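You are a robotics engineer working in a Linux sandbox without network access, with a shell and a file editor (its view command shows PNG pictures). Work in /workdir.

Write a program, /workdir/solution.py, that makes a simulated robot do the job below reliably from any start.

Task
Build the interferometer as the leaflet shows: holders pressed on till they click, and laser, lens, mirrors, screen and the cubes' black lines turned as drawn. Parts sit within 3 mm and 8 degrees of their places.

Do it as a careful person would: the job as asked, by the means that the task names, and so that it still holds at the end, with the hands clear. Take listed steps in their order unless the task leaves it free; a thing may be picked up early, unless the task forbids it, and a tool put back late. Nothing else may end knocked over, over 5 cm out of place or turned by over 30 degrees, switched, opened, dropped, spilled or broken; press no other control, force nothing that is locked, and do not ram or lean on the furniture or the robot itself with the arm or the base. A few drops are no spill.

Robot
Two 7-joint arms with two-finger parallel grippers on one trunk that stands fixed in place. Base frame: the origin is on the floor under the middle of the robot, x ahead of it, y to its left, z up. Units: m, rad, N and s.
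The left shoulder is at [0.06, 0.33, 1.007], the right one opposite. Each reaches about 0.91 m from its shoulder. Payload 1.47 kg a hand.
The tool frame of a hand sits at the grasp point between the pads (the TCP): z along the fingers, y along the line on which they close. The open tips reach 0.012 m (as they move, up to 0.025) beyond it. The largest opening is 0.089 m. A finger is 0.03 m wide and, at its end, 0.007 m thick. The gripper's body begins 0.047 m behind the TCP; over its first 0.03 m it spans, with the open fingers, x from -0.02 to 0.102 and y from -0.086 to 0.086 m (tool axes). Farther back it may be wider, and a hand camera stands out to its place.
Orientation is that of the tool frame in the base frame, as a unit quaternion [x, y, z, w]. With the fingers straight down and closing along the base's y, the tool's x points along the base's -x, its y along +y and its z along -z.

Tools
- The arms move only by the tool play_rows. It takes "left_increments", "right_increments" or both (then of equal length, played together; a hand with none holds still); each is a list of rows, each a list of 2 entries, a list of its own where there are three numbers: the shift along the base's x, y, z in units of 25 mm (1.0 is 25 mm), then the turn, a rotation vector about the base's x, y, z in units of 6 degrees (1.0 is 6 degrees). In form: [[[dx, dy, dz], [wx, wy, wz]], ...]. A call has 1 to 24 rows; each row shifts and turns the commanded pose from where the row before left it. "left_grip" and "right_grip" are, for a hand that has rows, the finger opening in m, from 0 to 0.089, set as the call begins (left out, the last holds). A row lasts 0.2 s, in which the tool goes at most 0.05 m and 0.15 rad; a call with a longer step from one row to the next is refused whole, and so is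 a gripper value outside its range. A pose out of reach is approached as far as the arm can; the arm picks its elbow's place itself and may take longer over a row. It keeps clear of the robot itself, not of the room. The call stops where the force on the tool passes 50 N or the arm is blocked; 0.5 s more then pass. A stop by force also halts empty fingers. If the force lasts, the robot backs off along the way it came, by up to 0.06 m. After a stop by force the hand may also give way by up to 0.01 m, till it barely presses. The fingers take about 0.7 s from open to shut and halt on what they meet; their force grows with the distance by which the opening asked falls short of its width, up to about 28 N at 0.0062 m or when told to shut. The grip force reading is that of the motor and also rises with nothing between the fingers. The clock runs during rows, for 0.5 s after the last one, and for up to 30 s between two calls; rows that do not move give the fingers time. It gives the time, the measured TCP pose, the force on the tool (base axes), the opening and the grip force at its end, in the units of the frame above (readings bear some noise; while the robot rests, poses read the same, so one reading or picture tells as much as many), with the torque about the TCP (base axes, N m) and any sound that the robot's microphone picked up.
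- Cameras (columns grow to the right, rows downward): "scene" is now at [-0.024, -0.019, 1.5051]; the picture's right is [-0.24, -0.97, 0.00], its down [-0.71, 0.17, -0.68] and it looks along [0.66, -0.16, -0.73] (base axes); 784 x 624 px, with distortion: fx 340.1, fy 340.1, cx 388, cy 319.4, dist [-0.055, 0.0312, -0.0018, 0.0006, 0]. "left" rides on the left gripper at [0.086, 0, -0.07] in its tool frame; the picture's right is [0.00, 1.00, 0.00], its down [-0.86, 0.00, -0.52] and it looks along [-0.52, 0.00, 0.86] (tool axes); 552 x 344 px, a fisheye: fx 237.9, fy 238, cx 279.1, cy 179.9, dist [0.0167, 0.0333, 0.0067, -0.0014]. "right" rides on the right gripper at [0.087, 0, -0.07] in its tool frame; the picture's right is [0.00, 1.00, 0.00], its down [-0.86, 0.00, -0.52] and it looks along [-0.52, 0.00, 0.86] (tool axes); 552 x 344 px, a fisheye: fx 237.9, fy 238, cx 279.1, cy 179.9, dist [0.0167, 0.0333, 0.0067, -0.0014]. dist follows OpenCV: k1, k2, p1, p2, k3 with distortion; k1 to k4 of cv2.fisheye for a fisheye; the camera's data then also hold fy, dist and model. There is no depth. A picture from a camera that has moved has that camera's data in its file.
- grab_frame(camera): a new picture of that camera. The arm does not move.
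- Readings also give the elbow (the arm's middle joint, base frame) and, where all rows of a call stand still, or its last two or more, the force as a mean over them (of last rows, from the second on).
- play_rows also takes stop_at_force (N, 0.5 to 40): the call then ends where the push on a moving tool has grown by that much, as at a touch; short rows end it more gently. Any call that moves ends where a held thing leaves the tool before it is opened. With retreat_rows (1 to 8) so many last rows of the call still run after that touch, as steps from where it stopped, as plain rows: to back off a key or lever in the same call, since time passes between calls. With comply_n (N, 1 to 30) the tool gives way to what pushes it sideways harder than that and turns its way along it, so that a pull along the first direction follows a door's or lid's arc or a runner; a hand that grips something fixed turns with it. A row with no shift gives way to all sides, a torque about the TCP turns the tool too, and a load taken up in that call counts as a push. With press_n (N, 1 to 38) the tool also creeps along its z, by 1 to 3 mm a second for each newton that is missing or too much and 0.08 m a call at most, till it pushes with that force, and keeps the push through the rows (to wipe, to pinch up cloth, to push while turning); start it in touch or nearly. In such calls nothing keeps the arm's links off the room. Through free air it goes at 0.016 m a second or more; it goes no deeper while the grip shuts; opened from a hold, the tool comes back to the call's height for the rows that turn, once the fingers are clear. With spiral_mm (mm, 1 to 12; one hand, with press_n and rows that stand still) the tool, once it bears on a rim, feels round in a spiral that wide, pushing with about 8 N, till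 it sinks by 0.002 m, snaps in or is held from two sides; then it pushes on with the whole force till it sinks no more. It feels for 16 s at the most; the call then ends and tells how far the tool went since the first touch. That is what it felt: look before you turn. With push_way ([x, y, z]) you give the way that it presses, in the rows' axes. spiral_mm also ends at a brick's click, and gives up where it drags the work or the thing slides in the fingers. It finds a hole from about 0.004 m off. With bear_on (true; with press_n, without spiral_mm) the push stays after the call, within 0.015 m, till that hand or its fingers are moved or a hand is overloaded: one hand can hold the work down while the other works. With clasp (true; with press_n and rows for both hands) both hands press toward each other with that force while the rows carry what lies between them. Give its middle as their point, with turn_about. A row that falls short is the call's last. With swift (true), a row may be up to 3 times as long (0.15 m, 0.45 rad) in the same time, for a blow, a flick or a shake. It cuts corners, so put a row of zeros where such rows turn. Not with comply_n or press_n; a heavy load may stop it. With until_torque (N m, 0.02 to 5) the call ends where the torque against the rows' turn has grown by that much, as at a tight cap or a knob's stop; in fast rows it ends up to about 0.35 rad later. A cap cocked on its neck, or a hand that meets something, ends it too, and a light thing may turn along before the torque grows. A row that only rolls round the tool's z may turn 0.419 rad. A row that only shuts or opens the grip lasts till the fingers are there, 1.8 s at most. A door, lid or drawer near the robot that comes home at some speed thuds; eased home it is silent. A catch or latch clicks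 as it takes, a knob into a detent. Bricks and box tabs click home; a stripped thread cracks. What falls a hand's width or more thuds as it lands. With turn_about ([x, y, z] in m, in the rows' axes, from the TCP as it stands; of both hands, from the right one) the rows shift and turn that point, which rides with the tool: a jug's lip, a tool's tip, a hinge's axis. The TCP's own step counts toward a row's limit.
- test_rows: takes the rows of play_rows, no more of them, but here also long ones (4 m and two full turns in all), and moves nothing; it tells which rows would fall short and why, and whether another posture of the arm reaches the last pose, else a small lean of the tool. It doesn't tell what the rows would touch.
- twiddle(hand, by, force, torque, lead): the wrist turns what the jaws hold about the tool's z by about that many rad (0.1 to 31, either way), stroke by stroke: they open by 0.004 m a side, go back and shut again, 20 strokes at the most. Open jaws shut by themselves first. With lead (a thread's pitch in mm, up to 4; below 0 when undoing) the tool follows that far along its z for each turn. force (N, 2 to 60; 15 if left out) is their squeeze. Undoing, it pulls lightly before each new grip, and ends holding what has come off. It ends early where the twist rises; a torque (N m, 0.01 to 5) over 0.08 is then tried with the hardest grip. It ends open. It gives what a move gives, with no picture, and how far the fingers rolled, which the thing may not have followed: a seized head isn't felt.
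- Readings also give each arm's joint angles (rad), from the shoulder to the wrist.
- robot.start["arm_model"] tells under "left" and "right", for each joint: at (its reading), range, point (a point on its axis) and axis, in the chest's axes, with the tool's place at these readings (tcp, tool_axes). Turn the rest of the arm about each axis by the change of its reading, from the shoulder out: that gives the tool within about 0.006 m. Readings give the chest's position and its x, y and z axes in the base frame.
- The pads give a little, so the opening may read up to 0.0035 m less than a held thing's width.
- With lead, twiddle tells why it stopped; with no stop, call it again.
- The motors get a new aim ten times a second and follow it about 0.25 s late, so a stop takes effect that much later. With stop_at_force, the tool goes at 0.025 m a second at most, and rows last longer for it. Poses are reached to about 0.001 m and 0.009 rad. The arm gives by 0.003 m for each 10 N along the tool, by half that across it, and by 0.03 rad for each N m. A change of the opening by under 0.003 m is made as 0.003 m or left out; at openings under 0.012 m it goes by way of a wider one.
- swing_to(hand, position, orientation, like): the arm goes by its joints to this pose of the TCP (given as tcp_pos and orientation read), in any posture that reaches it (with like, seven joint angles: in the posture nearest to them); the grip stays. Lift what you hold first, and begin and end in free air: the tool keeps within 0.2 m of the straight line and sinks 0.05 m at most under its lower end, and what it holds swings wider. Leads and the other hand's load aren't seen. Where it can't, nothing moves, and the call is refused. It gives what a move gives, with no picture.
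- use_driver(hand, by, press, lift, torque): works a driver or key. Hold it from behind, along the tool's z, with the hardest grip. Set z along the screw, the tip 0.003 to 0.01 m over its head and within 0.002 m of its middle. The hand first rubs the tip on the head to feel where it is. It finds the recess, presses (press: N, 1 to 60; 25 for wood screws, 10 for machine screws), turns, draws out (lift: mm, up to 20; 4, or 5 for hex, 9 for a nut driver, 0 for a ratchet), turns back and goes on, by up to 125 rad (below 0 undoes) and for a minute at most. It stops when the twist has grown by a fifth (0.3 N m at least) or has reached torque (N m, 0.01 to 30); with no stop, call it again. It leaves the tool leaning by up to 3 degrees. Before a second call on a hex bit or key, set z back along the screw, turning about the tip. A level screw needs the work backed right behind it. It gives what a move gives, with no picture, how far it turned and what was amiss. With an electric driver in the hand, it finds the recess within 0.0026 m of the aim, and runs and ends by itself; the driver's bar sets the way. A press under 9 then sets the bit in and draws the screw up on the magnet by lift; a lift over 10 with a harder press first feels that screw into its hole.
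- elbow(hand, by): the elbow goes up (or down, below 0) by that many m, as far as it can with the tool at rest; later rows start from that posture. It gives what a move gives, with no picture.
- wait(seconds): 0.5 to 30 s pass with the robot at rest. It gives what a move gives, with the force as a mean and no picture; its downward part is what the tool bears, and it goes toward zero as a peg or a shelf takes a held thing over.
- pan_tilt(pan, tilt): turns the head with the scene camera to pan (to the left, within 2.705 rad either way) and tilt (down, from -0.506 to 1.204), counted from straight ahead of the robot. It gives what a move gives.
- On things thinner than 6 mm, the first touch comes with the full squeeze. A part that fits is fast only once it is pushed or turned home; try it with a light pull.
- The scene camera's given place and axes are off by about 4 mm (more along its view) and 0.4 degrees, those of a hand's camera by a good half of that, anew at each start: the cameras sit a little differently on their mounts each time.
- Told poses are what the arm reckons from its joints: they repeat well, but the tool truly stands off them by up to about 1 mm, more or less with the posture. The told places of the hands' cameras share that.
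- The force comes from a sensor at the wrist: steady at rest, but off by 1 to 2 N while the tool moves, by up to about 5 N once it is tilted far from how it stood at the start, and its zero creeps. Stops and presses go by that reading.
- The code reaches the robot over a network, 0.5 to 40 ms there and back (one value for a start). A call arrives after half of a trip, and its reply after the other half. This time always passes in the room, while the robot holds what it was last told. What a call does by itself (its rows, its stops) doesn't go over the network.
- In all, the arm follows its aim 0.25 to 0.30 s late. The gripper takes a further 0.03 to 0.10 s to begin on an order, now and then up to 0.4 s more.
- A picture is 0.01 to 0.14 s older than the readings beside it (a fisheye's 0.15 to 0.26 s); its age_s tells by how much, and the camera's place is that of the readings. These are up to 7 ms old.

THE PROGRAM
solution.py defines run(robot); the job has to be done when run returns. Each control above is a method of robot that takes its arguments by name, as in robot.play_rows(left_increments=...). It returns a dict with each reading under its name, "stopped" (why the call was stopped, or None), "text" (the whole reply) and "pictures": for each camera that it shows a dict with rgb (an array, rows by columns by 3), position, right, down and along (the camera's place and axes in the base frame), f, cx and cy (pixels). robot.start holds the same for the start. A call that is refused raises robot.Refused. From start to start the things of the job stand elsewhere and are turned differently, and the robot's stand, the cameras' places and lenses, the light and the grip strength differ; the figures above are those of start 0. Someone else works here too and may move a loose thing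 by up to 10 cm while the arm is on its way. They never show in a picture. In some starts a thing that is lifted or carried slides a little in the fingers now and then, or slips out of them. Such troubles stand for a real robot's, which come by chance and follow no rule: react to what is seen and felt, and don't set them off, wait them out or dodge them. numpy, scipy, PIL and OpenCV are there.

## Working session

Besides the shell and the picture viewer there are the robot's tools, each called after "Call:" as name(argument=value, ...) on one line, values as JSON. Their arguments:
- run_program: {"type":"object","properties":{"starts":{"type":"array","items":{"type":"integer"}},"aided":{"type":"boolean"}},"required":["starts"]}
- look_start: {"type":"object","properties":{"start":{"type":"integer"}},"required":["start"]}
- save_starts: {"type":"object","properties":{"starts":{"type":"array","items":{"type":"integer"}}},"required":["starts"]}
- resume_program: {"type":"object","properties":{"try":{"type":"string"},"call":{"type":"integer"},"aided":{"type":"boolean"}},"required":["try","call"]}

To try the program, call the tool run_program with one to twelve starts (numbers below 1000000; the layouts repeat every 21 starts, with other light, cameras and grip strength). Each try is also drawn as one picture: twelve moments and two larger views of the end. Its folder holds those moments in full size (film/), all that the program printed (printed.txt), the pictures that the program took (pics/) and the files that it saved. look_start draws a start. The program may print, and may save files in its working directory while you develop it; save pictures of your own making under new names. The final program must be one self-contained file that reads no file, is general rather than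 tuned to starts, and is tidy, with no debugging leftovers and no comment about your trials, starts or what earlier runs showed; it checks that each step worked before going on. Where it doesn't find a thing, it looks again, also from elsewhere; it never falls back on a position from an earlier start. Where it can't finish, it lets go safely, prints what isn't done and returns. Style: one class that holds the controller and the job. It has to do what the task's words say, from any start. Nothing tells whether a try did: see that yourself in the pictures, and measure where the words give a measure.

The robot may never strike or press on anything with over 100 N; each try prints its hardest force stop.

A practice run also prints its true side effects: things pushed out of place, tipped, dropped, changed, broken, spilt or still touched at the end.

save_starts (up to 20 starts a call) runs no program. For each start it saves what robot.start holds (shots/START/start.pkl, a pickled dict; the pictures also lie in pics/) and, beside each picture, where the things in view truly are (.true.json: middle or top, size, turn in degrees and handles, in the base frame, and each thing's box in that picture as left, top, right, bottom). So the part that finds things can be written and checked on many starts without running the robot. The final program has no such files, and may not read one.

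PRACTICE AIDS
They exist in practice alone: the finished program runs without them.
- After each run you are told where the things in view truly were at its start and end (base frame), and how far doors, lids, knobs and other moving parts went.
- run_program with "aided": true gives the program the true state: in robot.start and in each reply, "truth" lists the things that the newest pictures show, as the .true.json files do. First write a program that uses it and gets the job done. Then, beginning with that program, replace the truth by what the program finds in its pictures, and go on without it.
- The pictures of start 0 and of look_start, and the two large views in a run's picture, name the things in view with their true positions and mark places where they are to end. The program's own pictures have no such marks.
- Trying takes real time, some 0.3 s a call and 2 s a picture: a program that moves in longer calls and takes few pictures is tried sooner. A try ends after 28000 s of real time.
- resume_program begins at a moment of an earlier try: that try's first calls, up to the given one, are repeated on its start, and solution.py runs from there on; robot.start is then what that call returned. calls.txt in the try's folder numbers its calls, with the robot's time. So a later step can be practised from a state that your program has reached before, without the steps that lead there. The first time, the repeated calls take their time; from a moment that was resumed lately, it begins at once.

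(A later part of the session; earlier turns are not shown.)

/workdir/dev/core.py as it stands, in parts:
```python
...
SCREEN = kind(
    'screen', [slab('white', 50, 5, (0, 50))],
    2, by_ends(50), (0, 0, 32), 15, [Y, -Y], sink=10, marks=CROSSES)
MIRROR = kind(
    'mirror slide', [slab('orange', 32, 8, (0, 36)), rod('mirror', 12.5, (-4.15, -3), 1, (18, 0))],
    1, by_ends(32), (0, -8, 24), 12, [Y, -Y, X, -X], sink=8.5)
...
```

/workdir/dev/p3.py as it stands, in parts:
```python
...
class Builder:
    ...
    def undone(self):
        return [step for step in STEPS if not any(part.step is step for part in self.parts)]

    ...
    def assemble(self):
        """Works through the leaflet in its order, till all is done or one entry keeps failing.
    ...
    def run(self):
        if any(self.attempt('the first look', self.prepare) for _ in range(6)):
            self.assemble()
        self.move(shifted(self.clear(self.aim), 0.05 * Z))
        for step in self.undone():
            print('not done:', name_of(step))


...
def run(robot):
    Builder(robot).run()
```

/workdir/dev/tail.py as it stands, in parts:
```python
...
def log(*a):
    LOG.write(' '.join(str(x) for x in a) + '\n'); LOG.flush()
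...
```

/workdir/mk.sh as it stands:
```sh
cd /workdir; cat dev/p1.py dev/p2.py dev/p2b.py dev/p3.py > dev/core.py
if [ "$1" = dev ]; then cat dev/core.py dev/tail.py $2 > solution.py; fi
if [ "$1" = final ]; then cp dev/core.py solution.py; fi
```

```bash
cd /workdir && awk '/^== cube table@first/{n++} n==1' runs/037_start99/log.txt | sed 's/Q \[[^]]*\]//' | cut -c1-230; awk '/^== cube table@first/{n++} n==2' runs/037_start99/log.txt | sed 's/Q \[[^]]*\]//' | cut -c1-200 | head -12; cat dev/t81.py; grep -h "left the tool" runs/03[017]*/log.txt | grep '^  #' | sed 's/Q \[[^]]*\]//; s/F \[.*stopped/stopped/' | cut -c1-100
```

```text
== cube table@first cube
- approach
  #206 t381 20 [569.2 -27.2 843.5] e [-103.7 334.0 -28.6] F [0.3 0.0 0.0] M [0.01 0.05 -0.01] w47.1      
  #207 look 35
    board (-0.4 0.5 0.1 | 0.0 0.0 0.1)
    locate cube table 0.86 (-0.4 -0.6 0.2 | -0.0 0.1 0.1)
    plan lean 0 width 33.0 cost 0.2 
- take
  #208 t383 9 [569.2 -28.3 805.2] e [-0.5 -1.2 -38.4] F [0.2 -0.3 -0.1] M [0.04 0.02 -0.01] w47.1 T     
  #209 t385 3 [569.3 -28.3 805.4] e [-0.6 -0.6 -0.5] F [0.4 -0.4 0.2] M [0.03 0.05 -0.01] w32.4      
- carry
  #210 t387 22 [573.5 -47.5 925.5] e [3.6 -19.8 119.6] F [-0.1 -0.8 -0.2] M [0.13 -0.02 -0.01] w23.2   stopped in row 6 (right hand): the held thing left the tool   
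!! ['cube table@first cube', 'carry'] stopped in row 6 (right hand): the held thing left the tool; the commanded pose is now the measured one
- recover
  #211 t388 2 [573.4 -47.4 925.5] e [-0.1 0.1 0.0] F [0.1 -0.5 0.0] M [0.09 0.01 -0.01] w23.2   heard: thud, thud, thud  THUD 
== cube table@first cube
- approach
- find
  #212 t391 13 [586.3 -71.4 890.7] e [12.8 -23.9 -34.8] F [0.2 -0.3 -0.6] M [0.06 0.02 -0.01] w88.8      
  #213 look 36
    board (-0.5 -0.1 -0.7 | -0.2 0.1 0.0)
  #214 t394 12 [526.3 -48.4 892.2] e [-60.0 23.1 1.6] F [0.1 -0.3 -0.4] M [0.05 -0.01 0.00] w88.8      
  #215 look 37
    board (0.5 -0.1 0.5 | 0.1 -0.2 -0.1)
  #216 t397 10 [591.7 -26.1 890.0] e [65.7 22.4 -2.2] F [0.1 -0.4 -0.1] M [0.07 0.01 -0.02] w88.8      
  #217 look 38
    board (-0.4 0.2 0.0 | -0.0 0.2 0.0)
from rp import *
run=sys.argv[1]; ims=[]
for n in sys.argv[2:]:
    b,v,L=load(run,int(n)); ims.append(label((255*(v.rgb/255.)**.8).astype(np.uint8)[:,:,::-1].copy(),n))
grid(ims,2)
  #166 t319 24 [590.8 65.4 895.2] e [0.1 -0.6 90.8] stopped in row 4 (right hand): the held thing le
  #209 t380 22 [776.5 -57.4 927.6] e [-0.3 0.4 118.1] stopped in row 5 (right hand): the held thing 
  #228 t446 22 [569.7 -27.9 925.9] e [0.1 -0.2 121.0] stopped in row 6 (right hand): the held thing 
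  #94 t187 18 [636.1 -397.9 872.7] e [-0.7 -0.3 100.6] stopped in row 5 (right hand): the held thing
  #155 t301 21 [708.7 16.1 911.7] e [-0.6 -0.1 90.6] stopped in row 4 (right hand): the held thing l
  #183 t360 17 [704.1 105.5 927.4] e [-0.3 -0.3 120.3] stopped in row 6 (right hand): the held thing
  #387 t671 23 [661.4 -55.0 928.1] e [14.4 -113.9 121.7] stopped in row 11 (right hand): the held th
  #47 t110 15 [684.3 -372.2 837.8] e [-13.2 97.9 65.3] stopped in row 12 (right hand): the held thin
  #142 t301 22 [557.1 -327.6 874.0] e [39.7 80.6 101.4] stopped in row 9 (right hand): the held thin
  #105 t209 23 [532.8 -529.2 871.7] e [6.7 22.2 100.0] stopped in row 6 (right hand): the held thing
  #127 t289 20 [550.8 -451.8 871.5] e [9.1 27.6 99.9] stopped in row 7 (right hand): the held thing 
  #217 t448 24 [571.0 -94.6 911.9] e [-0.1 -0.9 105.9] stopped in row 5 (right hand): the held thing
  #261 t554 24 [451.5 -787.7 873.2] e [-1.1 -0.1 101.8] stopped in row 5 (right hand): the held thin
  #425 t852 24 [564.2 -486.4 921.7] e [54.3 171.4 140.3] stopped in row 20 (right hand): the held th
  #75 t166 18 [623.7 -529.3 866.4] e [-0.6 -0.8 94.9] stopped in row 4 (right hand): the held thing 
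  #164 t313 24 [721.3 -20.6 913.1] e [-0.6 -0.1 92.4] stopped in row 5 (right hand): the held thing 
  #209 t448 24 [610.7 -711.3 865.2] e [-2.1 -0.1 99.4] stopped in row 6 (right hand): the held thing
  #76 t157 23 [627.1 -564.4 871.7] e [-0.5 1.1 99.7] stopped in row 5 (right hand): the held thing l
  #207 t494 24 [555.6 -740.0 864.0] e [0.1 0.3 93.4] stopped in row 4 (right hand): the held thing l
  #291 t700 24 [587.2 44.9 901.5] e [-0.6 1.1 99.0] stopped in row 5 (right hand): the held thing le
  #28 t81 15 [726.4 -449.8 832.1] e [-3.7 96.8 58.9] stopped in row 13 (right hand): the held thing 
  #284 t618 22 [655.1 -13.1 921.3] e [-0.1 -0.2 117.3] stopped in row 5 (right hand): the held thing
  #206 t407 23 [789.8 0.8 900.6] e [-0.1 0.4 92.1] stopped in row 4 (right hand): the held thing lef
  #248 t494 23 [656.8 92.1 906.3] e [0.3 0.4 99.8] stopped in row 5 (right hand): the held thing lef
  #210 t387 22 [573.5 -47.5 925.5] e [3.6 -19.8 119.6] stopped in row 6 (right hand): the held thing
```

View /workdir/runs/037_start99/film.png

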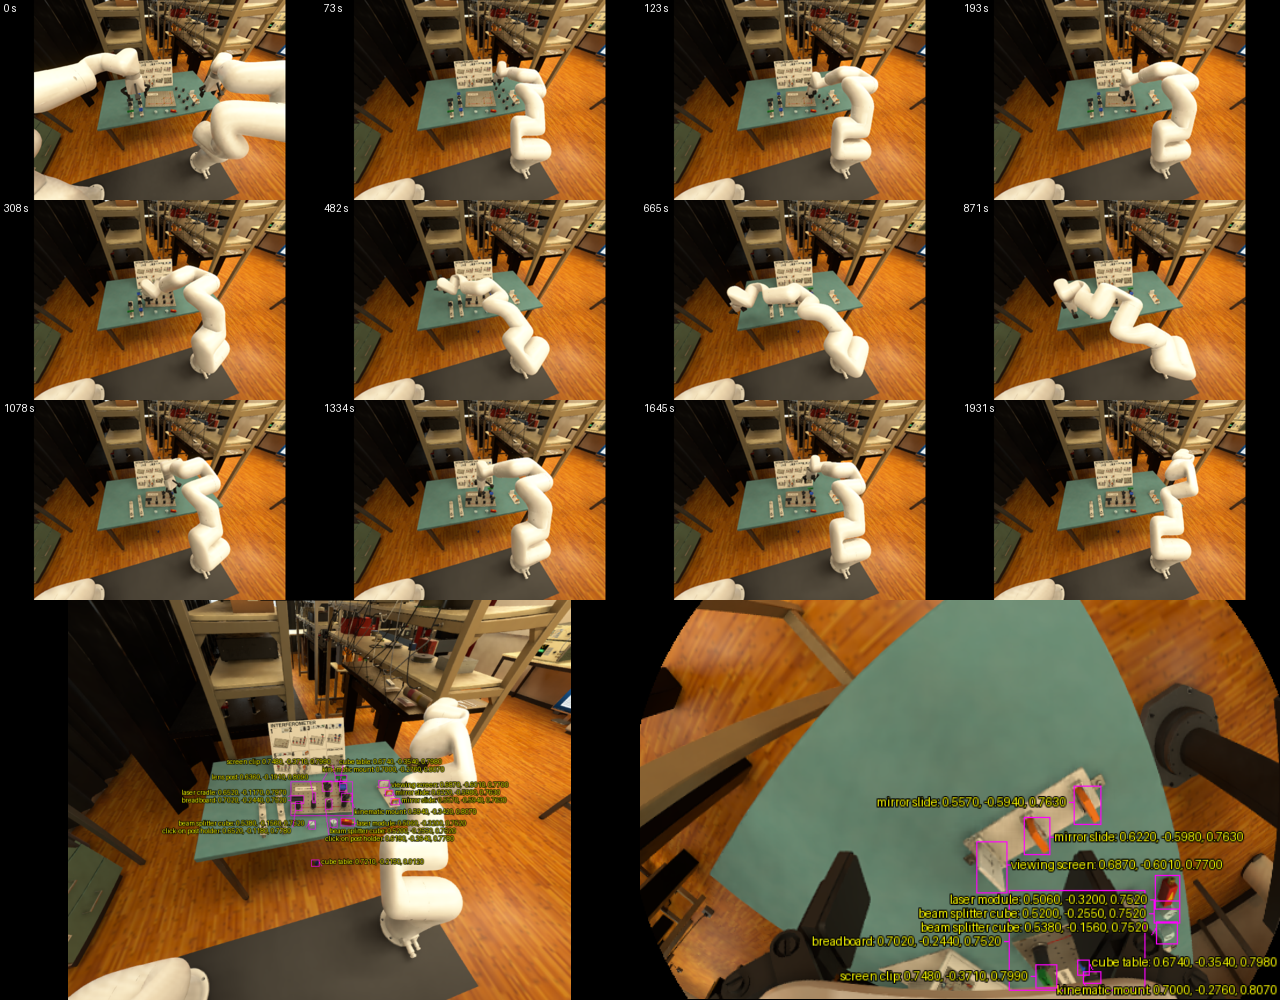

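```bash
cd /workdir && cat > dev/h_slides.py <<'E'


def harness(b):
    b.run()
    for k in range(4):
        if b.undone(): break
        log('DROP round', k); print('round', k)
        for p in b.parts:
            if p.kind in (MIRROR, SCREEN): p.step = None
        b.assemble()
E
sh mk.sh dev dev/h_slides.py && python3 dev/lint.py
```

```text
unused globals []
unknown attrs set() unused set()
long lines []
```

Call:
run_program(starts=[93,96,103,106,107,108,109,110])

```text
start 93: the program ran to its end; ended at 1041 s after 581 calls; force stops 0; side effects: none; picture: runs/038_start93/film.png
truly, at the start (base frame, m): breadboard middle [0.636, -0.323, 0.752], turned -104.0 degrees; laser cradle middle [0.72, -0.034, 0.773], turned -101.0 degrees; lens post middle [0.703, -0.122, 0.785], turned -101.0 degrees; cube table middle [0.561, -0.095, 0.773], turned -101.0 degrees; kinematic mount middle [0.642, -0.111, 0.783], turned -101.0 degrees; kinematic mount middle [0.659, -0.022, 0.783], turned -101.0 degrees; cube table middle [0.773, -0.136, 0.773], turned -101.0 degrees; screen clip middle [0.578, -0.007, 0.775], turned -101.0 degrees; laser module middle [0.443, -0.37, 0.752], turned -100.0 degrees; beam splitter cube middle [0.488, -0.241, 0.752], turned -91.0 degrees; mirror slide middle [0.469, -0.655, 0.763], turned -101.0 degrees; beam splitter cube middle [0.468, -0.303, 0.752], turned -105.0 degrees; mirror slide middle [0.533, -0.667, 0.763], turned -101.0 degrees; viewing screen middle [0.597, -0.679, 0.77], turned -101.0 degrees; click-on post holder middle [0.473, -0.503, 0.761], turned -106.0 degrees; click-on post holder middle [0.54, -0.509, 0.761], turned -70.0 degrees
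truly, at the end (base frame, m): breadboard middle [0.636, -0.323, 0.752], turned -104.0 degrees; laser cradle middle [0.588, -0.195, 0.797], turned -104.0 degrees; lens post middle [0.571, -0.269, 0.809], turned -14.0 degrees; cube table middle [0.552, -0.341, 0.797], turned -14.0 degrees; kinematic mount middle [0.527, -0.418, 0.807], turned 121.0 degrees; kinematic mount middle [0.633, -0.355, 0.807], turned -60.0 degrees; cube table middle [0.608, -0.432, 0.797], turned -15.0 degrees; screen clip middle [0.68, -0.45, 0.799], turned -104.0 degrees; laser module middle [0.588, -0.2, 0.832], turned -104.0 degrees; beam splitter cube middle [0.608, -0.432, 0.832], turned 76.0 degrees; mirror slide middle [0.535, -0.414, 0.838], turned 121.0 degrees; beam splitter cube middle [0.552, -0.342, 0.832], turned -104.0 degrees; mirror slide middle [0.625, -0.36, 0.838], turned -60.0 degrees; viewing screen middle [0.681, -0.45, 0.845], turned -104.0 degrees; click-on post holder middle [0.588, -0.196, 0.778], turned -63.0 degrees; click-on post holder middle [0.552, -0.341, 0.778], turned -61.0 degrees
the holder for the far mirror: stopped in row 15 (right hand): the held thing left the tool; the commanded pose is now the measured one
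round 0
round 1
round 2
round 3
real 1757 s, cpu 136 s, calls 581

start 96: the program ran to its end; ended at 1227 s after 717 calls; force stops 1, the hardest at 50 N; side effects: none; picture: runs/038_start96/film.png
truly, at the start (base frame, m): breadboard middle [0.665, -0.341, 0.752], turned -109.0 degrees; laser cradle middle [0.725, -0.036, 0.773], turned -101.0 degrees; lens post middle [0.709, -0.124, 0.785], turned -101.0 degrees; cube table middle [0.567, -0.098, 0.773], turned -101.0 degrees; kinematic mount middle [0.648, -0.113, 0.783], turned -101.0 degrees; kinematic mount middle [0.664, -0.024, 0.783], turned -101.0 degrees; cube table middle [0.779, -0.137, 0.773], turned -101.0 degrees; screen clip middle [0.584, -0.009, 0.775], turned -101.0 degrees; laser module middle [0.491, -0.375, 0.752], turned -108.0 degrees; beam splitter cube middle [0.508, -0.227, 0.752], turned -77.0 degrees; mirror slide middle [0.478, -0.658, 0.763], turned -101.0 degrees; beam splitter cube middle [0.493, -0.309, 0.752], turned -115.0 degrees; mirror slide middle [0.541, -0.67, 0.763], turned -101.0 degrees; viewing screen middle [0.605, -0.682, 0.77], turned -101.0 degrees; click-on post holder middle [0.461, -0.477, 0.761], turned -90.0 degrees; click-on post holder middle [0.523, -0.528, 0.761], turned -117.0 degrees
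truly, at the end (base frame, m): breadboard middle [0.665, -0.341, 0.752], turned -109.0 degrees; laser cradle middle [0.63, -0.21, 0.797], turned -110.0 degrees; lens post middle [0.605, -0.281, 0.809], turned -19.0 degrees; cube table middle [0.58, -0.351, 0.797], turned -19.0 degrees; kinematic mount middle [0.547, -0.426, 0.807], turned 115.0 degrees; kinematic mount middle [0.659, -0.373, 0.807], turned -65.0 degrees; cube table middle [0.626, -0.447, 0.797], turned -19.0 degrees; screen clip middle [0.697, -0.472, 0.799], turned -110.0 degrees; laser module middle [0.629, -0.215, 0.832], turned -110.0 degrees; beam splitter cube middle [0.626, -0.447, 0.832], turned -109.0 degrees; mirror slide middle [0.555, -0.422, 0.838], turned 115.0 degrees; beam splitter cube middle [0.58, -0.351, 0.832], turned -109.0 degrees; mirror slide middle [0.652, -0.376, 0.838], turned -65.0 degrees; viewing screen middle [0.697, -0.472, 0.845], turned -110.0 degrees; click-on post holder middle [0.63, -0.21, 0.778], turned -45.0 degrees; click-on post holder middle [0.58, -0.351, 0.778], turned -85.0 degrees
the screen for the screen: it does not sit as drawn
the screen for the screen: it does not sit as drawn
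the screen for the screen: it does not sit as drawn
the screen for the screen: it does not sit as drawn
the screen for the screen: it does not sit as drawn
round 0
the mirror slide for the far mirror: it does not sit as drawn
round 1
the screen for the screen: it does not sit as drawn
round 2
round 3
real 1928 s, cpu 100 s, calls 717

start 103: the program ran to its end; ended at 941 s after 560 calls; force stops 2, the hardest at 50 N; side effects: none; picture: runs/038_start103/film.png
truly, at the start (base frame, m): breadboard middle [0.638, -0.353, 0.752], turned -108.0 degrees; laser cradle middle [0.721, -0.056, 0.773], turned -102.0 degrees; lens post middle [0.702, -0.144, 0.785], turned -102.0 degrees; cube table middle [0.561, -0.114, 0.773], turned -102.0 degrees; kinematic mount middle [0.641, -0.131, 0.783], turned -102.0 degrees; kinematic mount middle [0.66, -0.043, 0.783], turned -102.0 degrees; cube table middle [0.772, -0.159, 0.773], turned -102.0 degrees; screen clip middle [0.58, -0.026, 0.775], turned -102.0 degrees; laser module middle [0.479, -0.36, 0.752], turned -102.0 degrees; beam splitter cube middle [0.494, -0.242, 0.752], turned -120.0 degrees; mirror slide middle [0.457, -0.671, 0.763], turned -102.0 degrees; beam splitter cube middle [0.475, -0.282, 0.752], turned -99.0 degrees; mirror slide middle [0.52, -0.685, 0.763], turned -102.0 degrees; viewing screen middle [0.584, -0.699, 0.77], turned -102.0 degrees; click-on post holder middle [0.452, -0.517, 0.761], turned -99.0 degrees; click-on post holder middle [0.528, -0.545, 0.761], turned -110.0 degrees
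truly, at the end (base frame, m): breadboard middle [0.638, -0.353, 0.752], turned -108.0 degrees; laser cradle middle [0.6, -0.222, 0.797], turned -108.0 degrees; lens post middle [0.576, -0.294, 0.809], turned -18.0 degrees; cube table middle [0.553, -0.365, 0.797], turned -18.0 degrees; kinematic mount middle [0.523, -0.44, 0.807], turned 117.0 degrees; kinematic mount middle [0.632, -0.384, 0.807], turned -63.0 degrees; cube table middle [0.602, -0.459, 0.797], turned -108.0 degrees; screen clip middle [0.673, -0.483, 0.799], turned -110.0 degrees; laser module middle [0.599, -0.227, 0.832], turned -108.0 degrees; beam splitter cube middle [0.601, -0.459, 0.832], turned -108.0 degrees; mirror slide middle [0.531, -0.436, 0.838], turned 117.0 degrees; beam splitter cube middle [0.553, -0.365, 0.832], turned -108.0 degrees; mirror slide middle [0.625, -0.388, 0.838], turned -64.0 degrees; viewing screen middle [0.673, -0.482, 0.845], turned -110.0 degrees; click-on post holder middle [0.599, -0.222, 0.778], turned -59.0 degrees; click-on post holder middle [0.553, -0.365, 0.778], turned -96.0 degrees
round 0
round 1
round 2
round 3
real 1575 s, cpu 83 s, calls 560

start 106: the program ran to its end; ended at 1073 s after 646 calls; force stops 1, the hardest at 50 N; side effects: none; picture: runs/038_start106/film.png
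truly, at the start (base frame, m): breadboard middle [0.734, -0.159, 0.752], turned -93.0 degrees; laser cradle middle [0.707, 0.138, 0.773], turned -84.0 degrees; lens post middle [0.717, 0.048, 0.785], turned -84.0 degrees; cube table middle [0.573, 0.033, 0.773], turned -84.0 degrees; kinematic mount middle [0.655, 0.042, 0.783], turned -84.0 degrees; kinematic mount middle [0.646, 0.131, 0.783], turned -84.0 degrees; cube table middle [0.788, 0.055, 0.773], turned -84.0 degrees; screen clip middle [0.564, 0.123, 0.775], turned -84.0 degrees; laser module middle [0.569, -0.284, 0.752], turned -95.0 degrees; beam splitter cube middle [0.551, -0.099, 0.752], turned -56.0 degrees; mirror slide middle [0.646, -0.529, 0.763], turned -84.0 degrees; beam splitter cube middle [0.569, -0.211, 0.752], turned -94.0 degrees; mirror slide middle [0.711, -0.522, 0.763], turned -84.0 degrees; viewing screen middle [0.776, -0.516, 0.77], turned -84.0 degrees; click-on post holder middle [0.628, -0.373, 0.761], turned -111.0 degrees; click-on post holder middle [0.688, -0.363, 0.761], turned -84.0 degrees
truly, at the end (base frame, m): breadboard middle [0.734, -0.159, 0.752], turned -93.0 degrees; laser cradle middle [0.663, -0.043, 0.797], turned -92.0 degrees; lens post middle [0.66, -0.118, 0.809], turned -2.0 degrees; cube table middle [0.656, -0.193, 0.797], turned -3.0 degrees; kinematic mount middle [0.646, -0.274, 0.807], turned 133.0 degrees; kinematic mount middle [0.738, -0.19, 0.807], turned -48.0 degrees; cube table middle [0.727, -0.271, 0.797], turned -2.0 degrees; screen clip middle [0.802, -0.274, 0.799], turned -92.0 degrees; laser module middle [0.662, -0.048, 0.832], turned -92.0 degrees; beam splitter cube middle [0.727, -0.271, 0.832], turned -92.0 degrees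; mirror slide middle [0.653, -0.268, 0.838], turned 133.0 degrees; beam splitter cube middle [0.656, -0.193, 0.832], turned -93.0 degrees; mirror slide middle [0.732, -0.195, 0.838], turned -48.0 degrees; viewing screen middle [0.802, -0.274, 0.845], turned -92.0 degrees; click-on post holder middle [0.659, -0.118, 0.778], turned -82.0 degrees; click-on post holder middle [0.653, -0.268, 0.778], turned -80.0 degrees
round 0
round 1
round 2
round 3
the mirror slide for the near mirror: it does not sit as drawn
the mirror slide for the near mirror: none was found that can be taken
real 1802 s, cpu 111 s, calls 646

start 107: the program ran to its end; ended at 1036 s after 597 calls; force stops 1, the hardest at 50 N; side effects: none; picture: runs/038_start107/film.png
truly, at the start (base frame, m): breadboard middle [0.705, -0.244, 0.752], turned -90.0 degrees; laser cradle middle [0.752, 0.04, 0.773], turned -94.0 degrees; lens post middle [0.746, -0.05, 0.785], turned -94.0 degrees; cube table middle [0.602, -0.04, 0.773], turned -94.0 degrees; kinematic mount middle [0.684, -0.046, 0.783], turned -94.0 degrees; kinematic mount middle [0.691, 0.044, 0.783], turned -94.0 degrees; cube table middle [0.818, -0.055, 0.773], turned -94.0 degrees; screen clip middle [0.609, 0.05, 0.775], turned -94.0 degrees; laser module middle [0.542, -0.328, 0.752], turned -86.0 degrees; beam splitter cube middle [0.551, -0.14, 0.752], turned -93.0 degrees; mirror slide middle [0.577, -0.606, 0.763], turned -94.0 degrees; beam splitter cube middle [0.544, -0.187, 0.752], turned -94.0 degrees; mirror slide middle [0.642, -0.611, 0.763], turned -94.0 degrees; viewing screen middle [0.707, -0.616, 0.77], turned -94.0 degrees; click-on post holder middle [0.574, -0.443, 0.761], turned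 -84.0 degrees; click-on post holder middle [0.633, -0.439, 0.761], turned -78.0 degrees
truly, at the end (base frame, m): breadboard middle [0.705, -0.244, 0.752], turned -90.0 degrees; laser cradle middle [0.629, -0.132, 0.797], turned -90.0 degrees; lens post middle [0.628, -0.207, 0.809], turned 1.0 degrees; cube table middle [0.628, -0.281, 0.797], turned -90.0 degrees; kinematic mount middle [0.621, -0.363, 0.807], turned 135.0 degrees; kinematic mount middle [0.709, -0.276, 0.807], turned -45.0 degrees; cube table middle [0.703, -0.357, 0.797], turned -180.0 degrees; screen clip middle [0.778, -0.357, 0.799], turned -91.0 degrees; laser module middle [0.629, -0.136, 0.832], turned -90.0 degrees; beam splitter cube middle [0.702, -0.357, 0.832], turned -90.0 degrees; mirror slide middle [0.627, -0.356, 0.838], turned 135.0 degrees; beam splitter cube middle [0.629, -0.281, 0.832], turned 90.0 degrees; mirror slide middle [0.703, -0.282, 0.838], turned -45.0 degrees; viewing screen middle [0.778, -0.357, 0.845], turned -91.0 degrees; click-on post holder middle [0.629, -0.131, 0.778], turned -57.0 degrees; click-on post holder middle [0.628, -0.281, 0.778], turned -56.0 degrees
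the laser for the laser: stopped in row 6 (right hand): the held thing left the tool; the commanded pose is now the measured one
the screen for the screen: it does not sit as drawn
round 0
round 1
the screen for the screen: it does not sit as drawn
round 2
round 3
real 1607 s, cpu 104 s, calls 597

start 108: the program ran to its end; ended at 1069 s after 620 calls; force stops 0; side effects: none; picture: runs/038_start108/film.png
truly, at the start (base frame, m): breadboard middle [0.742, -0.148, 0.752], turned -86.0 degrees; laser cradle middle [0.71, 0.162, 0.773], turned -85.0 degrees; lens post middle [0.718, 0.072, 0.785], turned -85.0 degrees; cube table middle [0.575, 0.059, 0.773], turned -85.0 degrees; kinematic mount middle [0.657, 0.066, 0.783], turned -85.0 degrees; kinematic mount middle [0.649, 0.156, 0.783], turned -85.0 degrees; cube table middle [0.79, 0.078, 0.773], turned -85.0 degrees; screen clip middle [0.567, 0.149, 0.775], turned -85.0 degrees; laser module middle [0.598, -0.237, 0.752], turned -93.0 degrees; beam splitter cube middle [0.583, -0.073, 0.752], turned -120.0 degrees; mirror slide middle [0.641, -0.504, 0.763], turned -85.0 degrees; beam splitter cube middle [0.565, -0.134, 0.752], turned -71.0 degrees; mirror slide middle [0.705, -0.499, 0.763], turned -85.0 degrees; viewing screen middle [0.77, -0.493, 0.77], turned -85.0 degrees; click-on post holder middle [0.564, -0.336, 0.761], turned -63.0 degrees; click-on post holder middle [0.631, -0.359, 0.761], turned -52.0 degrees
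truly, at the end (base frame, m): breadboard middle [0.742, -0.148, 0.752], turned -86.0 degrees; laser cradle middle [0.657, -0.042, 0.797], turned -86.0 degrees; lens post middle [0.662, -0.117, 0.809], turned 4.0 degrees; cube table middle [0.749, -0.261, 0.797], turned -85.0 degrees; kinematic mount middle [0.668, -0.273, 0.807], turned 139.0 degrees; kinematic mount middle [0.749, -0.179, 0.807], turned -41.0 degrees; cube table middle [0.668, -0.192, 0.797], turned 5.0 degrees; screen clip middle [0.823, -0.255, 0.799], turned -85.0 degrees; laser module middle [0.657, -0.047, 0.832], turned -86.0 degrees; beam splitter cube middle [0.749, -0.261, 0.832], turned 95.0 degrees; mirror slide middle [0.674, -0.267, 0.838], turned 139.0 degrees; beam splitter cube middle [0.668, -0.191, 0.832], turned -85.0 degrees; mirror slide middle [0.743, -0.186, 0.838], turned -41.0 degrees; viewing screen middle [0.824, -0.254, 0.845], turned -85.0 degrees; click-on post holder middle [0.657, -0.042, 0.778], turned -31.0 degrees; click-on post holder middle [0.662, -0.117, 0.778], turned -18.0 degrees
round 0
round 1
the mirror slide for the far mirror: it does not sit as drawn
round 2
round 3
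real 1817 s, cpu 110 s, calls 620

start 109: the program ran to its end; ended at 959 s after 564 calls; force stops 0; side effects: none; picture: runs/038_start109/film.png
truly, at the start (base frame, m): breadboard middle [0.743, -0.281, 0.752], turned -94.0 degrees; laser cradle middle [0.736, 0.041, 0.773], turned -93.0 degrees; lens post middle [0.73, -0.048, 0.785], turned -93.0 degrees; cube table middle [0.587, -0.04, 0.773], turned -93.0 degrees; kinematic mount middle [0.668, -0.045, 0.783], turned -93.0 degrees; kinematic mount middle [0.674, 0.045, 0.783], turned -93.0 degrees; cube table middle [0.802, -0.053, 0.773], turned -93.0 degrees; screen clip middle [0.592, 0.05, 0.775], turned -93.0 degrees; laser module middle [0.592, -0.378, 0.752], turned -94.0 degrees; beam splitter cube middle [0.593, -0.25, 0.752], turned -118.0 degrees; mirror slide middle [0.568, -0.607, 0.763], turned -93.0 degrees; beam splitter cube middle [0.544, -0.322, 0.752], turned -74.0 degrees; mirror slide middle [0.633, -0.611, 0.763], turned -93.0 degrees; viewing screen middle [0.698, -0.614, 0.77], turned -93.0 degrees; click-on post holder middle [0.543, -0.47, 0.761], turned -99.0 degrees; click-on post holder middle [0.61, -0.462, 0.761], turned -97.0 degrees
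truly, at the end (base frame, m): breadboard middle [0.743, -0.281, 0.752], turned -94.0 degrees; laser cradle middle [0.675, -0.163, 0.797], turned -94.0 degrees; lens post middle [0.669, -0.237, 0.809], turned -4.0 degrees; cube table middle [0.663, -0.312, 0.797], turned -5.0 degrees; kinematic mount middle [0.65, -0.393, 0.807], turned 129.0 degrees; kinematic mount middle [0.745, -0.313, 0.807], turned -52.0 degrees; cube table middle [0.732, -0.393, 0.797], turned 176.0 degrees; screen clip middle [0.807, -0.398, 0.799], turned -95.0 degrees; laser module middle [0.675, -0.168, 0.832], turned -94.0 degrees; beam splitter cube middle [0.732, -0.393, 0.832], turned -95.0 degrees; mirror slide middle [0.657, -0.387, 0.838], turned 129.0 degrees; beam splitter cube middle [0.663, -0.312, 0.832], turned -95.0 degrees; mirror slide middle [0.738, -0.318, 0.838], turned -52.0 degrees; viewing screen middle [0.807, -0.398, 0.845], turned -95.0 degrees; click-on post holder middle [0.663, -0.312, 0.778], turned -71.0 degrees; click-on post holder middle [0.738, -0.318, 0.778], turned -98.0 degrees
round 0
the screen for the screen: it does not sit as drawn
round 1
round 2
round 3
real 1658 s, cpu 97 s, calls 564

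start 110: the program ran to its end; ended at 1060 s after 594 calls; force stops 0; side effects: none; picture: runs/038_start110/film.png
truly, at the start (base frame, m): breadboard middle [0.671, -0.311, 0.752], turned -103.0 degrees; laser cradle middle [0.717, -0.004, 0.773], turned -98.0 degrees; lens post middle [0.705, -0.093, 0.785], turned -98.0 degrees; cube table middle [0.563, -0.075, 0.773], turned -98.0 degrees; kinematic mount middle [0.644, -0.085, 0.783], turned -98.0 degrees; kinematic mount middle [0.656, 0.004, 0.783], turned -98.0 degrees; cube table middle [0.777, -0.103, 0.773], turned -98.0 degrees; screen clip middle [0.575, 0.015, 0.775], turned -98.0 degrees; laser module middle [0.485, -0.361, 0.752], turned -99.0 degrees; beam splitter cube middle [0.516, -0.145, 0.752], turned -106.0 degrees; mirror slide middle [0.503, -0.639, 0.763], turned -98.0 degrees; beam splitter cube middle [0.517, -0.278, 0.752], turned -107.0 degrees; mirror slide middle [0.568, -0.647, 0.763], turned -98.0 degrees; viewing screen middle [0.632, -0.656, 0.77], turned -98.0 degrees; click-on post holder middle [0.515, -0.491, 0.761], turned -116.0 degrees; click-on post holder middle [0.568, -0.509, 0.761], turned -93.0 degrees
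truly, at the end (base frame, m): breadboard middle [0.671, -0.311, 0.752], turned -103.0 degrees; laser cradle middle [0.621, -0.184, 0.797], turned -103.0 degrees; lens post middle [0.604, -0.257, 0.809], turned -13.0 degrees; cube table middle [0.588, -0.33, 0.797], turned -13.0 degrees; kinematic mount middle [0.564, -0.408, 0.807], turned 123.0 degrees; kinematic mount middle [0.669, -0.342, 0.807], turned -58.0 degrees; cube table middle [0.644, -0.42, 0.797], turned -12.0 degrees; screen clip middle [0.717, -0.437, 0.799], turned -104.0 degrees; laser module middle [0.62, -0.19, 0.832], turned -103.0 degrees; beam splitter cube middle [0.644, -0.42, 0.832], turned -102.0 degrees; mirror slide middle [0.572, -0.404, 0.838], turned 123.0 degrees; beam splitter cube middle [0.588, -0.33, 0.832], turned -103.0 degrees; mirror slide middle [0.663, -0.346, 0.838], turned -59.0 degrees; viewing screen middle [0.718, -0.437, 0.845], turned -104.0 degrees; click-on post holder middle [0.605, -0.257, 0.778], turned -104.0 degrees; click-on post holder middle [0.571, -0.403, 0.778], turned -74.0 degrees
the screen for the screen: the fingers met something
round 0
round 1
round 2
the screen for the screen: it does not sit as drawn
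round 3
real 1807 s, cpu 156 s, calls 594
```

```bash
cd /workdir && awk '/^== screen@screen/{n++} n>=1&&n<=6' runs/038_start96/log.txt | sed 's/Q \[[^]]*\]//; s/ e \[[^]]*\]//' | awk '/^- (carry|insert|centre|release|check)/{p=1} /^(==|- recover)/{p=0} /^== mirror/{exit} p' | grep -v 'w88\|board\|look' | cut -c1-125 | grep -v '^- ' | head -120
```

```text
  #276 t520 17 [695.2 -471.5 901.9] F [0.1 0.0 -0.9] M [0.00 0.03 0.00] w49.9      
    grip change [-0.0 -0.6 0.0] contact [-0.1 0.0 0.3]
    locate screen clip 0.67 (0.1 0.1 -0.4 | 0.1 -0.0 0.2)
  #278 t523 8 [696.4 -471.9 869.7] F [0.3 0.0 -0.8] M [0.02 0.06 0.00] w49.9 T     
  #279 t524 2 [696.5 -472.0 870.1] F [0.4 -0.1 -0.7] M [0.03 0.06 0.00] w49.9      
  #280 t526 6 [697.5 -471.9 857.1] F [0.3 0.1 -0.8] M [0.00 0.05 0.00] w49.9 T  stopped in row 6 TOUCH   
  #281 t527 4 [696.6 -471.8 857.0] F [0.3 0.1 -0.6] M [-0.01 0.05 0.00] w49.9      
  #282 t528 4 [696.7 -471.7 856.9] F [0.3 -0.1 -0.7] M [0.02 0.05 0.00] w49.9      
  #283 t530 4 [695.7 -470.9 856.9] F [0.4 -0.1 -0.6] M [0.00 0.05 -0.01] w49.9      
  #284 t531 4 [695.7 -470.9 857.0] F [0.3 -0.2 -0.5] M [0.02 0.03 0.00] w49.9      
  #285 t532 4 [696.3 -472.5 856.9] F [0.2 0.0 -0.8] M [0.01 0.02 -0.01] w49.9      
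  #286 t534 4 [696.7 -471.5 858.0] F [0.3 0.0 -1.0] M [0.02 0.05 -0.01] w49.9      
  #287 t535 3 [696.2 -471.4 857.7] F [0.3 0.0 -0.9] M [0.02 0.05 0.00] w64.0      
  #288 t537 8 [695.5 -471.3 909.8] F [0.2 -0.1 -1.0] M [0.03 0.03 0.00] w64.0      
    locate screen 0.54 (-0.9 -3.1 -1.2 | 0.0 0.1 -1.9)
    locate screen 0.66 (-0.8 -1.0 -0.5 | 0.1 0.0 -0.2)
    locate screen 0.56 (-0.8 -2.5 -0.1 | 0.0 0.0 -0.6)
    locate screen 0.69 (-0.5 1.3 0.5 | -0.1 -0.1 -0.5)
    locate screen 0.30 (-1.5 -1.0 -0.6 | 0.0 2.4 -20.5)
    locate screen 0.61 (-0.2 -4.2 0.4 | 0.3 -0.2 0.8)
    locate screen 0.70 (0.1 -1.4 0.6 | -0.0 -0.1 -0.2)
    locate screen 0.39 (0.3 -2.9 -0.5 | -0.1 -0.0 1.0)
    locate screen 0.64 (0.3 1.0 0.5 | -0.7 -0.1 -0.3)
    locate screen 0.32 (0.9 -4.3 0.8 | -0.2 -1.2 8.8)
!! ['screen@screen', 'check'] it does not sit as drawn
  #303 t564 7 [694.8 -471.0 902.2] F [0.4 -0.1 -0.9] M [0.02 0.07 -0.01] w49.9      
    grip change [0.2 -1.8 -0.8] contact [-0.6 -0.0 0.5]
    locate screen clip 0.71 (-0.1 -1.6 -0.3 | 0.1 0.0 0.1)
  #305 t567 8 [695.2 -470.8 871.1] F [0.2 0.0 -0.8] M [0.01 0.03 0.00] w49.9 T     
  #306 t568 6 [695.9 -471.7 857.6] F [0.2 -0.1 -0.2] M [0.01 0.04 -0.01] w49.9 T  stopped in row 6 TOUCH   
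  #307 t570 4 [695.1 -471.4 857.6] F [0.3 -0.2 -0.4] M [0.01 0.05 0.00] w49.9      
  #308 t571 3 [695.1 -471.4 857.6] F [0.3 -0.1 -0.7] M [0.02 0.05 0.00] w64.0      
  #309 t573 8 [695.7 -471.4 911.4] F [0.2 -0.1 -0.8] M [0.01 0.03 0.00] w64.0      
    locate screen 0.49 (-0.6 -1.5 -0.2 | 0.0 -0.2 -0.4)
    locate screen 0.46 (-0.8 -2.6 -2.1 | 0.1 0.2 -0.5)
    locate screen 0.43 (-1.3 -5.0 0.0 | -0.0 0.1 -0.4)
    locate screen 0.69 (-0.1 -0.2 -0.3 | 0.1 -0.1 -0.7)
    locate screen 0.28 (1.4 3.2 1.1 | 0.1 3.1 -24.9)
    locate screen 0.41 (0.7 -4.3 0.9 | 0.4 -0.2 4.3)
    locate screen 0.64 (0.4 -2.7 0.8 | 0.4 -0.1 -0.2)
    locate screen 0.35 (-0.6 -4.6 0.1 | -0.1 -0.1 -0.2)
    locate screen 0.69 (0.6 -0.0 0.8 | 0.1 -0.3 -0.8)
    locate screen 0.26 (0.1 -0.1 0.1 | -0.2 -2.4 18.7)
!! ['screen@screen', 'check'] it does not sit as drawn
  #325 t601 7 [695.9 -471.5 900.1] F [0.4 -0.1 -0.9] M [0.03 0.07 0.00] w49.9      
    grip change [0.0 -0.8 0.0] contact [-1.5 0.0 8.4]
    locate screen clip 0.65 (0.1 -1.6 -0.1 | 0.2 -0.0 -0.3)
  #327 t604 6 [696.5 -471.3 877.9] F [0.4 -0.1 -0.7] M [0.02 0.06 0.00] w49.9 T     
  #328 t605 6 [696.8 -471.6 863.5] F [0.2 0.1 -0.4] M [0.00 0.05 -0.01] w49.9 T  stopped in row 6 TOUCH   
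  #329 t607 4 [695.9 -471.5 863.7] F [0.4 0.0 -0.8] M [0.01 0.05 -0.01] w49.9      
  #330 t608 3 [696.5 -471.7 863.3] F [0.2 0.0 -0.8] M [0.00 0.03 0.00] w64.0      
  #331 t610 7 [695.9 -471.5 910.9] F [0.3 0.0 -0.8] M [0.01 0.03 -0.02] w64.0      
    locate screen 0.56 (-0.7 -2.1 0.3 | -0.0 -0.2 -0.8)
    locate screen 0.56 (0.2 -2.6 -0.6 | 0.0 -0.3 -1.6)
    locate screen 0.44 (0.6 -4.9 -0.5 | -0.0 0.0 -0.7)
    locate screen 0.65 (-0.4 -0.1 -0.3 | -0.0 -0.1 -2.6)
    locate screen 0.32 (0.9 1.9 2.0 | 0.0 3.6 -28.3)
    locate screen 0.40 (0.3 -4.4 0.3 | -0.1 -0.2 5.6)
    locate screen 0.64 (0.2 -3.3 0.5 | 0.2 -0.0 0.1)
    locate screen 0.36 (-1.6 -4.4 0.1 | 0.3 0.2 -2.8)
    locate screen 0.70 (0.5 -0.5 0.6 | 0.1 -0.1 -0.5)
    locate screen 0.27 (-0.4 -0.5 0.6 | 0.1 -2.7 19.5)
!! ['screen@screen', 'check'] it does not sit as drawn
  #347 t638 7 [695.7 -471.1 903.1] F [0.4 -0.2 -1.1] M [0.04 0.05 -0.01] w49.9      
    grip change [-0.3 -0.8 1.3] contact [-0.5 -0.0 0.0]
    locate screen clip 0.65 (0.2 -1.5 -0.3 | 0.2 0.0 -0.0)
  #349 t641 8 [696.0 -471.5 870.7] F [0.4 -0.2 -0.9] M [0.05 0.06 0.00] w49.9 T     
  #350 t642 6 [696.8 -471.4 856.8] F [0.2 0.0 -0.5] M [0.05 0.04 -0.01] w49.9 T  stopped in row 6 TOUCH   
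  #351 t644 4 [696.0 -471.0 857.1] F [0.4 -0.2 -1.1] M [0.04 0.04 0.00] w49.9      
  #352 t645 3 [696.0 -471.1 857.1] F [0.3 -0.1 -1.0] M [0.01 0.05 -0.01] w64.0      
  #353 t647 8 [696.0 -471.6 911.7] F [0.3 -0.1 -1.0] M [0.02 0.04 -0.01] w64.0      
    locate screen 0.50 (0.6 -1.7 0.2 | -0.0 0.0 -0.9)
    locate screen 0.49 (-1.2 1.0 0.8 | -0.1 -0.0 -1.0)
    locate screen 0.46 (1.0 -3.8 0.6 | -0.1 -0.1 2.7)
    locate screen 0.71 (-0.6 -0.1 -0.7 | 0.1 -0.1 -0.8)
    locate screen 0.44 (2.3 4.7 0.5 | -0.0 2.4 -20.2)
    locate screen 0.39 (0.3 -2.9 1.5 | 0.1 -0.1 -0.1)
    locate screen 0.64 (0.1 -3.2 0.4 | 0.2 -0.2 0.1)
    locate screen 0.34 (0.1 -3.9 -0.7 | 0.0 -0.2 7.3)
    locate screen 0.68 (-0.0 -0.4 0.6 | -0.1 -0.0 -0.1)
    locate screen 0.30 (0.2 -3.7 0.1 | -0.3 -0.6 4.3)
!! ['screen@screen', 'check'] it does not sit as drawn
  #368 t675 9 [695.0 -472.1 901.2] F [0.5 -0.1 -0.9] M [0.03 0.07 -0.01] w49.9      
    grip change [0.2 -1.3 -1.1] contact [-0.5 -0.0 0.4]
    locate screen clip 0.62 (-0.5 -1.0 -0.5 | 0.0 -0.0 -1.4)
  #370 t678 8 [695.3 -471.5 870.7] F [0.7 -0.1 -1.0] M [0.02 0.10 0.00] w49.9 T     
  #371 t679 6 [696.2 -472.0 856.8] F [0.4 -0.2 -0.5] M [0.03 0.08 0.00] w49.9 T  stopped in row 6 TOUCH   
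  #372 t680 4 [695.2 -471.8 856.8] F [0.6 -0.2 -1.0] M [0.04 0.08 0.00] w49.9      
  #373 t682 3 [695.2 -471.8 856.9] F [0.5 -0.2 -0.9] M [0.04 0.06 0.00] w64.0      
  #374 t684 8 [695.3 -471.5 911.5] F [0.4 -0.2 -1.1] M [0.03 0.04 0.00] w64.0      
    locate screen 0.54 (-1.0 -1.4 1.4 | 0.1 0.0 -0.3)
    locate screen 0.59 (-0.8 -1.2 -1.4 | 0.0 -0.2 -1.5)
    locate screen 0.51 (-1.5 -3.2 -0.8 | 0.0 0.0 -0.3)
    locate screen 0.66 (-0.9 1.1 0.0 | -0.0 -0.0 -1.4)
    locate screen 0.29 (-1.8 -5.6 -1.5 | -0.0 -0.1 1.5)
    locate screen 0.57 (-0.5 -5.3 0.2 | 0.2 -0.3 0.1)
    locate screen 0.65 (0.1 -1.4 0.9 | 0.9 -0.3 0.0)
    locate screen 0.39 (0.7 -4.4 0.3 | 0.1 -0.6 9.7)
    locate screen 0.68 (0.3 0.5 0.6 | -0.2 -0.0 -0.5)
    locate screen 0.33 (0.4 -4.0 1.7 | -0.1 -0.7 5.4)
!! ['screen@screen', 'check'] it does not sit as drawn
  #390 t712 7 [695.9 -471.0 899.4] F [0.4 -0.1 -1.2] M [0.03 0.05 -0.01] w49.9      
    grip change [-0.2 -0.5 0.9] contact [-0.5 -0.0 -0.2]
    locate screen clip 0.68 (-0.2 -1.0 -1.0 | 0.2 0.0 0.0)
  #392 t715 8 [696.6 -471.5 869.9] F [0.5 -0.2 -1.0] M [0.04 0.07 0.00] w49.9 T     
  #393 t716 6 [696.0 -471.4 855.5] F [0.6 -0.2 -0.5] M [0.04 0.07 0.00] w49.9 T  stopped in row 5 TOUCH   
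  #394 t718 4 [696.1 -471.5 855.5] F [0.4 -0.2 -1.0] M [0.04 0.05 0.01] w49.9      
  #395 t719 3 [696.2 -471.5 855.5] F [0.5 -0.1 -0.8] M [0.03 0.06 0.00] w64.0      
  #396 t721 8 [696.0 -472.2 911.7] F [0.4 -0.1 -1.0] M [0.03 0.05 0.01] w64.0      
    locate screen 0.69 (-0.2 0.7 0.6 | -0.0 -0.1 0.3)
    locate screen 0.66 (-0.2 2.8 2.0 | -0.1 0.1 0.3)
    locate screen 0.69 (-0.3 -2.0 -0.2 | 0.1 -0.1 0.8)
    locate screen 0.68 (-0.3 5.4 0.1 | -0.1 -0.0 -0.3)
    locate screen 0.53 (0.4 -1.1 0.3 | 0.0 -0.3 2.9)
```

```bash
cd /workdir && python3 dev/brief.py 038_start106 | tail -8 | cut -c1-420; python3 dev/brief.py 038_start110 | grep -A1 'fingers met' | cut -c1-300
```

```text
inspect@inspec C.79 C.81(0.9,2.6,-0.1|0.4) C.46(1.0,-3.3,-0.7|0.3) C.53(0.3,3.4,0.1|4.8) C.34(-3.3,-1.3,-0.5|-0.4) C.72 C.78 C.66 C.60(0.5,4.1,-1.4|0.4) C.50(-0.8,-6.3,-1.7|-5.4) C.70 C.42 C.64(-0.4,5.0,-0.2|-0.1) C.60(-0.8,-3.4,-1.1|0.6) C.67 C.57 C.65 DROP round 3
screen@screen A.69 L15 S.73 P[0.0:-0 0.6:-0 0.4:-0 8.5:-0T 12.9:-0 15.1:-0T] C.65 C.60(0.7,1.6,-0.7|-0.3) C.64(0.7,-3.1,1.0|0.1) C.51 C.66(0.5,-5.8,0.7|0.5)
mirrors@farmir A.50(0.3,-2.3,-0.0|0.9) L2 S.63(0.1,-2.1,-0.7|0.3) G(-1.8,26.4|-0.8) G(-0.2,11.0|-0.1) G(1.7,-37.5|0.5) P[0.0:-0 5.9:0T 6.1:6 6.0:11 6.1:15 6.1:0 -26.7:-0 -26.5:-0 -26.3:-0 -5.7:-0 -37.7:-0 -16.3:-0 0.3:-0 7.1:0T 11.9:-0 13.5:0T] C.70(0.7,2.1,-0.6|-0.6) C.41(-0.4,-6.6,0.6|0.6) C.66(0.6,5.4,-1.8|-3.4) C.73(0.1,-2.7,-0.7|-1.8)
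mirrors@nearmi A.72 L0 S.64 P[12.0:1T] C.64(-0.3,5.2,-0.4|-1.1) C.42 C.60(-0.5,8.2,0.1|1.4) C.69 C.60(-0.6,4.4,-0.2|1.8) C.47(0.5,-4.7,-0.2|1.6) C.41(-0.5,6.0,-0.0|3.4) C.71 !! it does not sit as drawn
mirrors@nearmi !! none was found that can be taken
mirrors@nearmi any.64 found at [650 -269 838] up [0.00 -0.14 0.99] fi.68 L0 S.68 P[-0.1:-0 12.2:0T] C.69 C.33(4.1,0.1,-0.4|-0.9) C.66(-0.8,5.6,-1.3|-4.4) C.70(-1.4,-3.4,-1.2|1.2)
inspect@inspec C.77 C.79(0.8,2.5,-0.7|0.4) C.46(0.9,-3.3,-1.5|0.5) C.51(0.6,3.0,-1.4|5.1) C.39(-0.4,-2.1,1.1|0.3) C.70 C.75(0.4,1.8,0.1|-1.5) C.64(-0.3,-1.7,0.0|-1.3) C.50(0.2,5.8,-0.6|4.1) C.57(0.4,-2.8,-0.4|-0.6) C.71 C.41 C.64(-0.9,5.0,-0.5|1.0) C.65(-0.9,-3.3,-1.3|1.1) C.64 C.56 C.64
#645 t1073
screen@screen A.29(-2.4,0.6,0.1|1.6) L0 !! the fingers met something
screen@screen any.50 found at [632 -657 770] up [-0.02 0.01 1.00] fi.47 L0 S.62 P[0.4:0 14.0:1T] C.73 C.72(-0.4,2.9,0.8|1.1) C.71(-0.5,-1.9,-0.9|-0.6) C.58(-0.5,4.3,-0.3|4.4) C.48(0.5,-3.1,-0.0|5.5)
```

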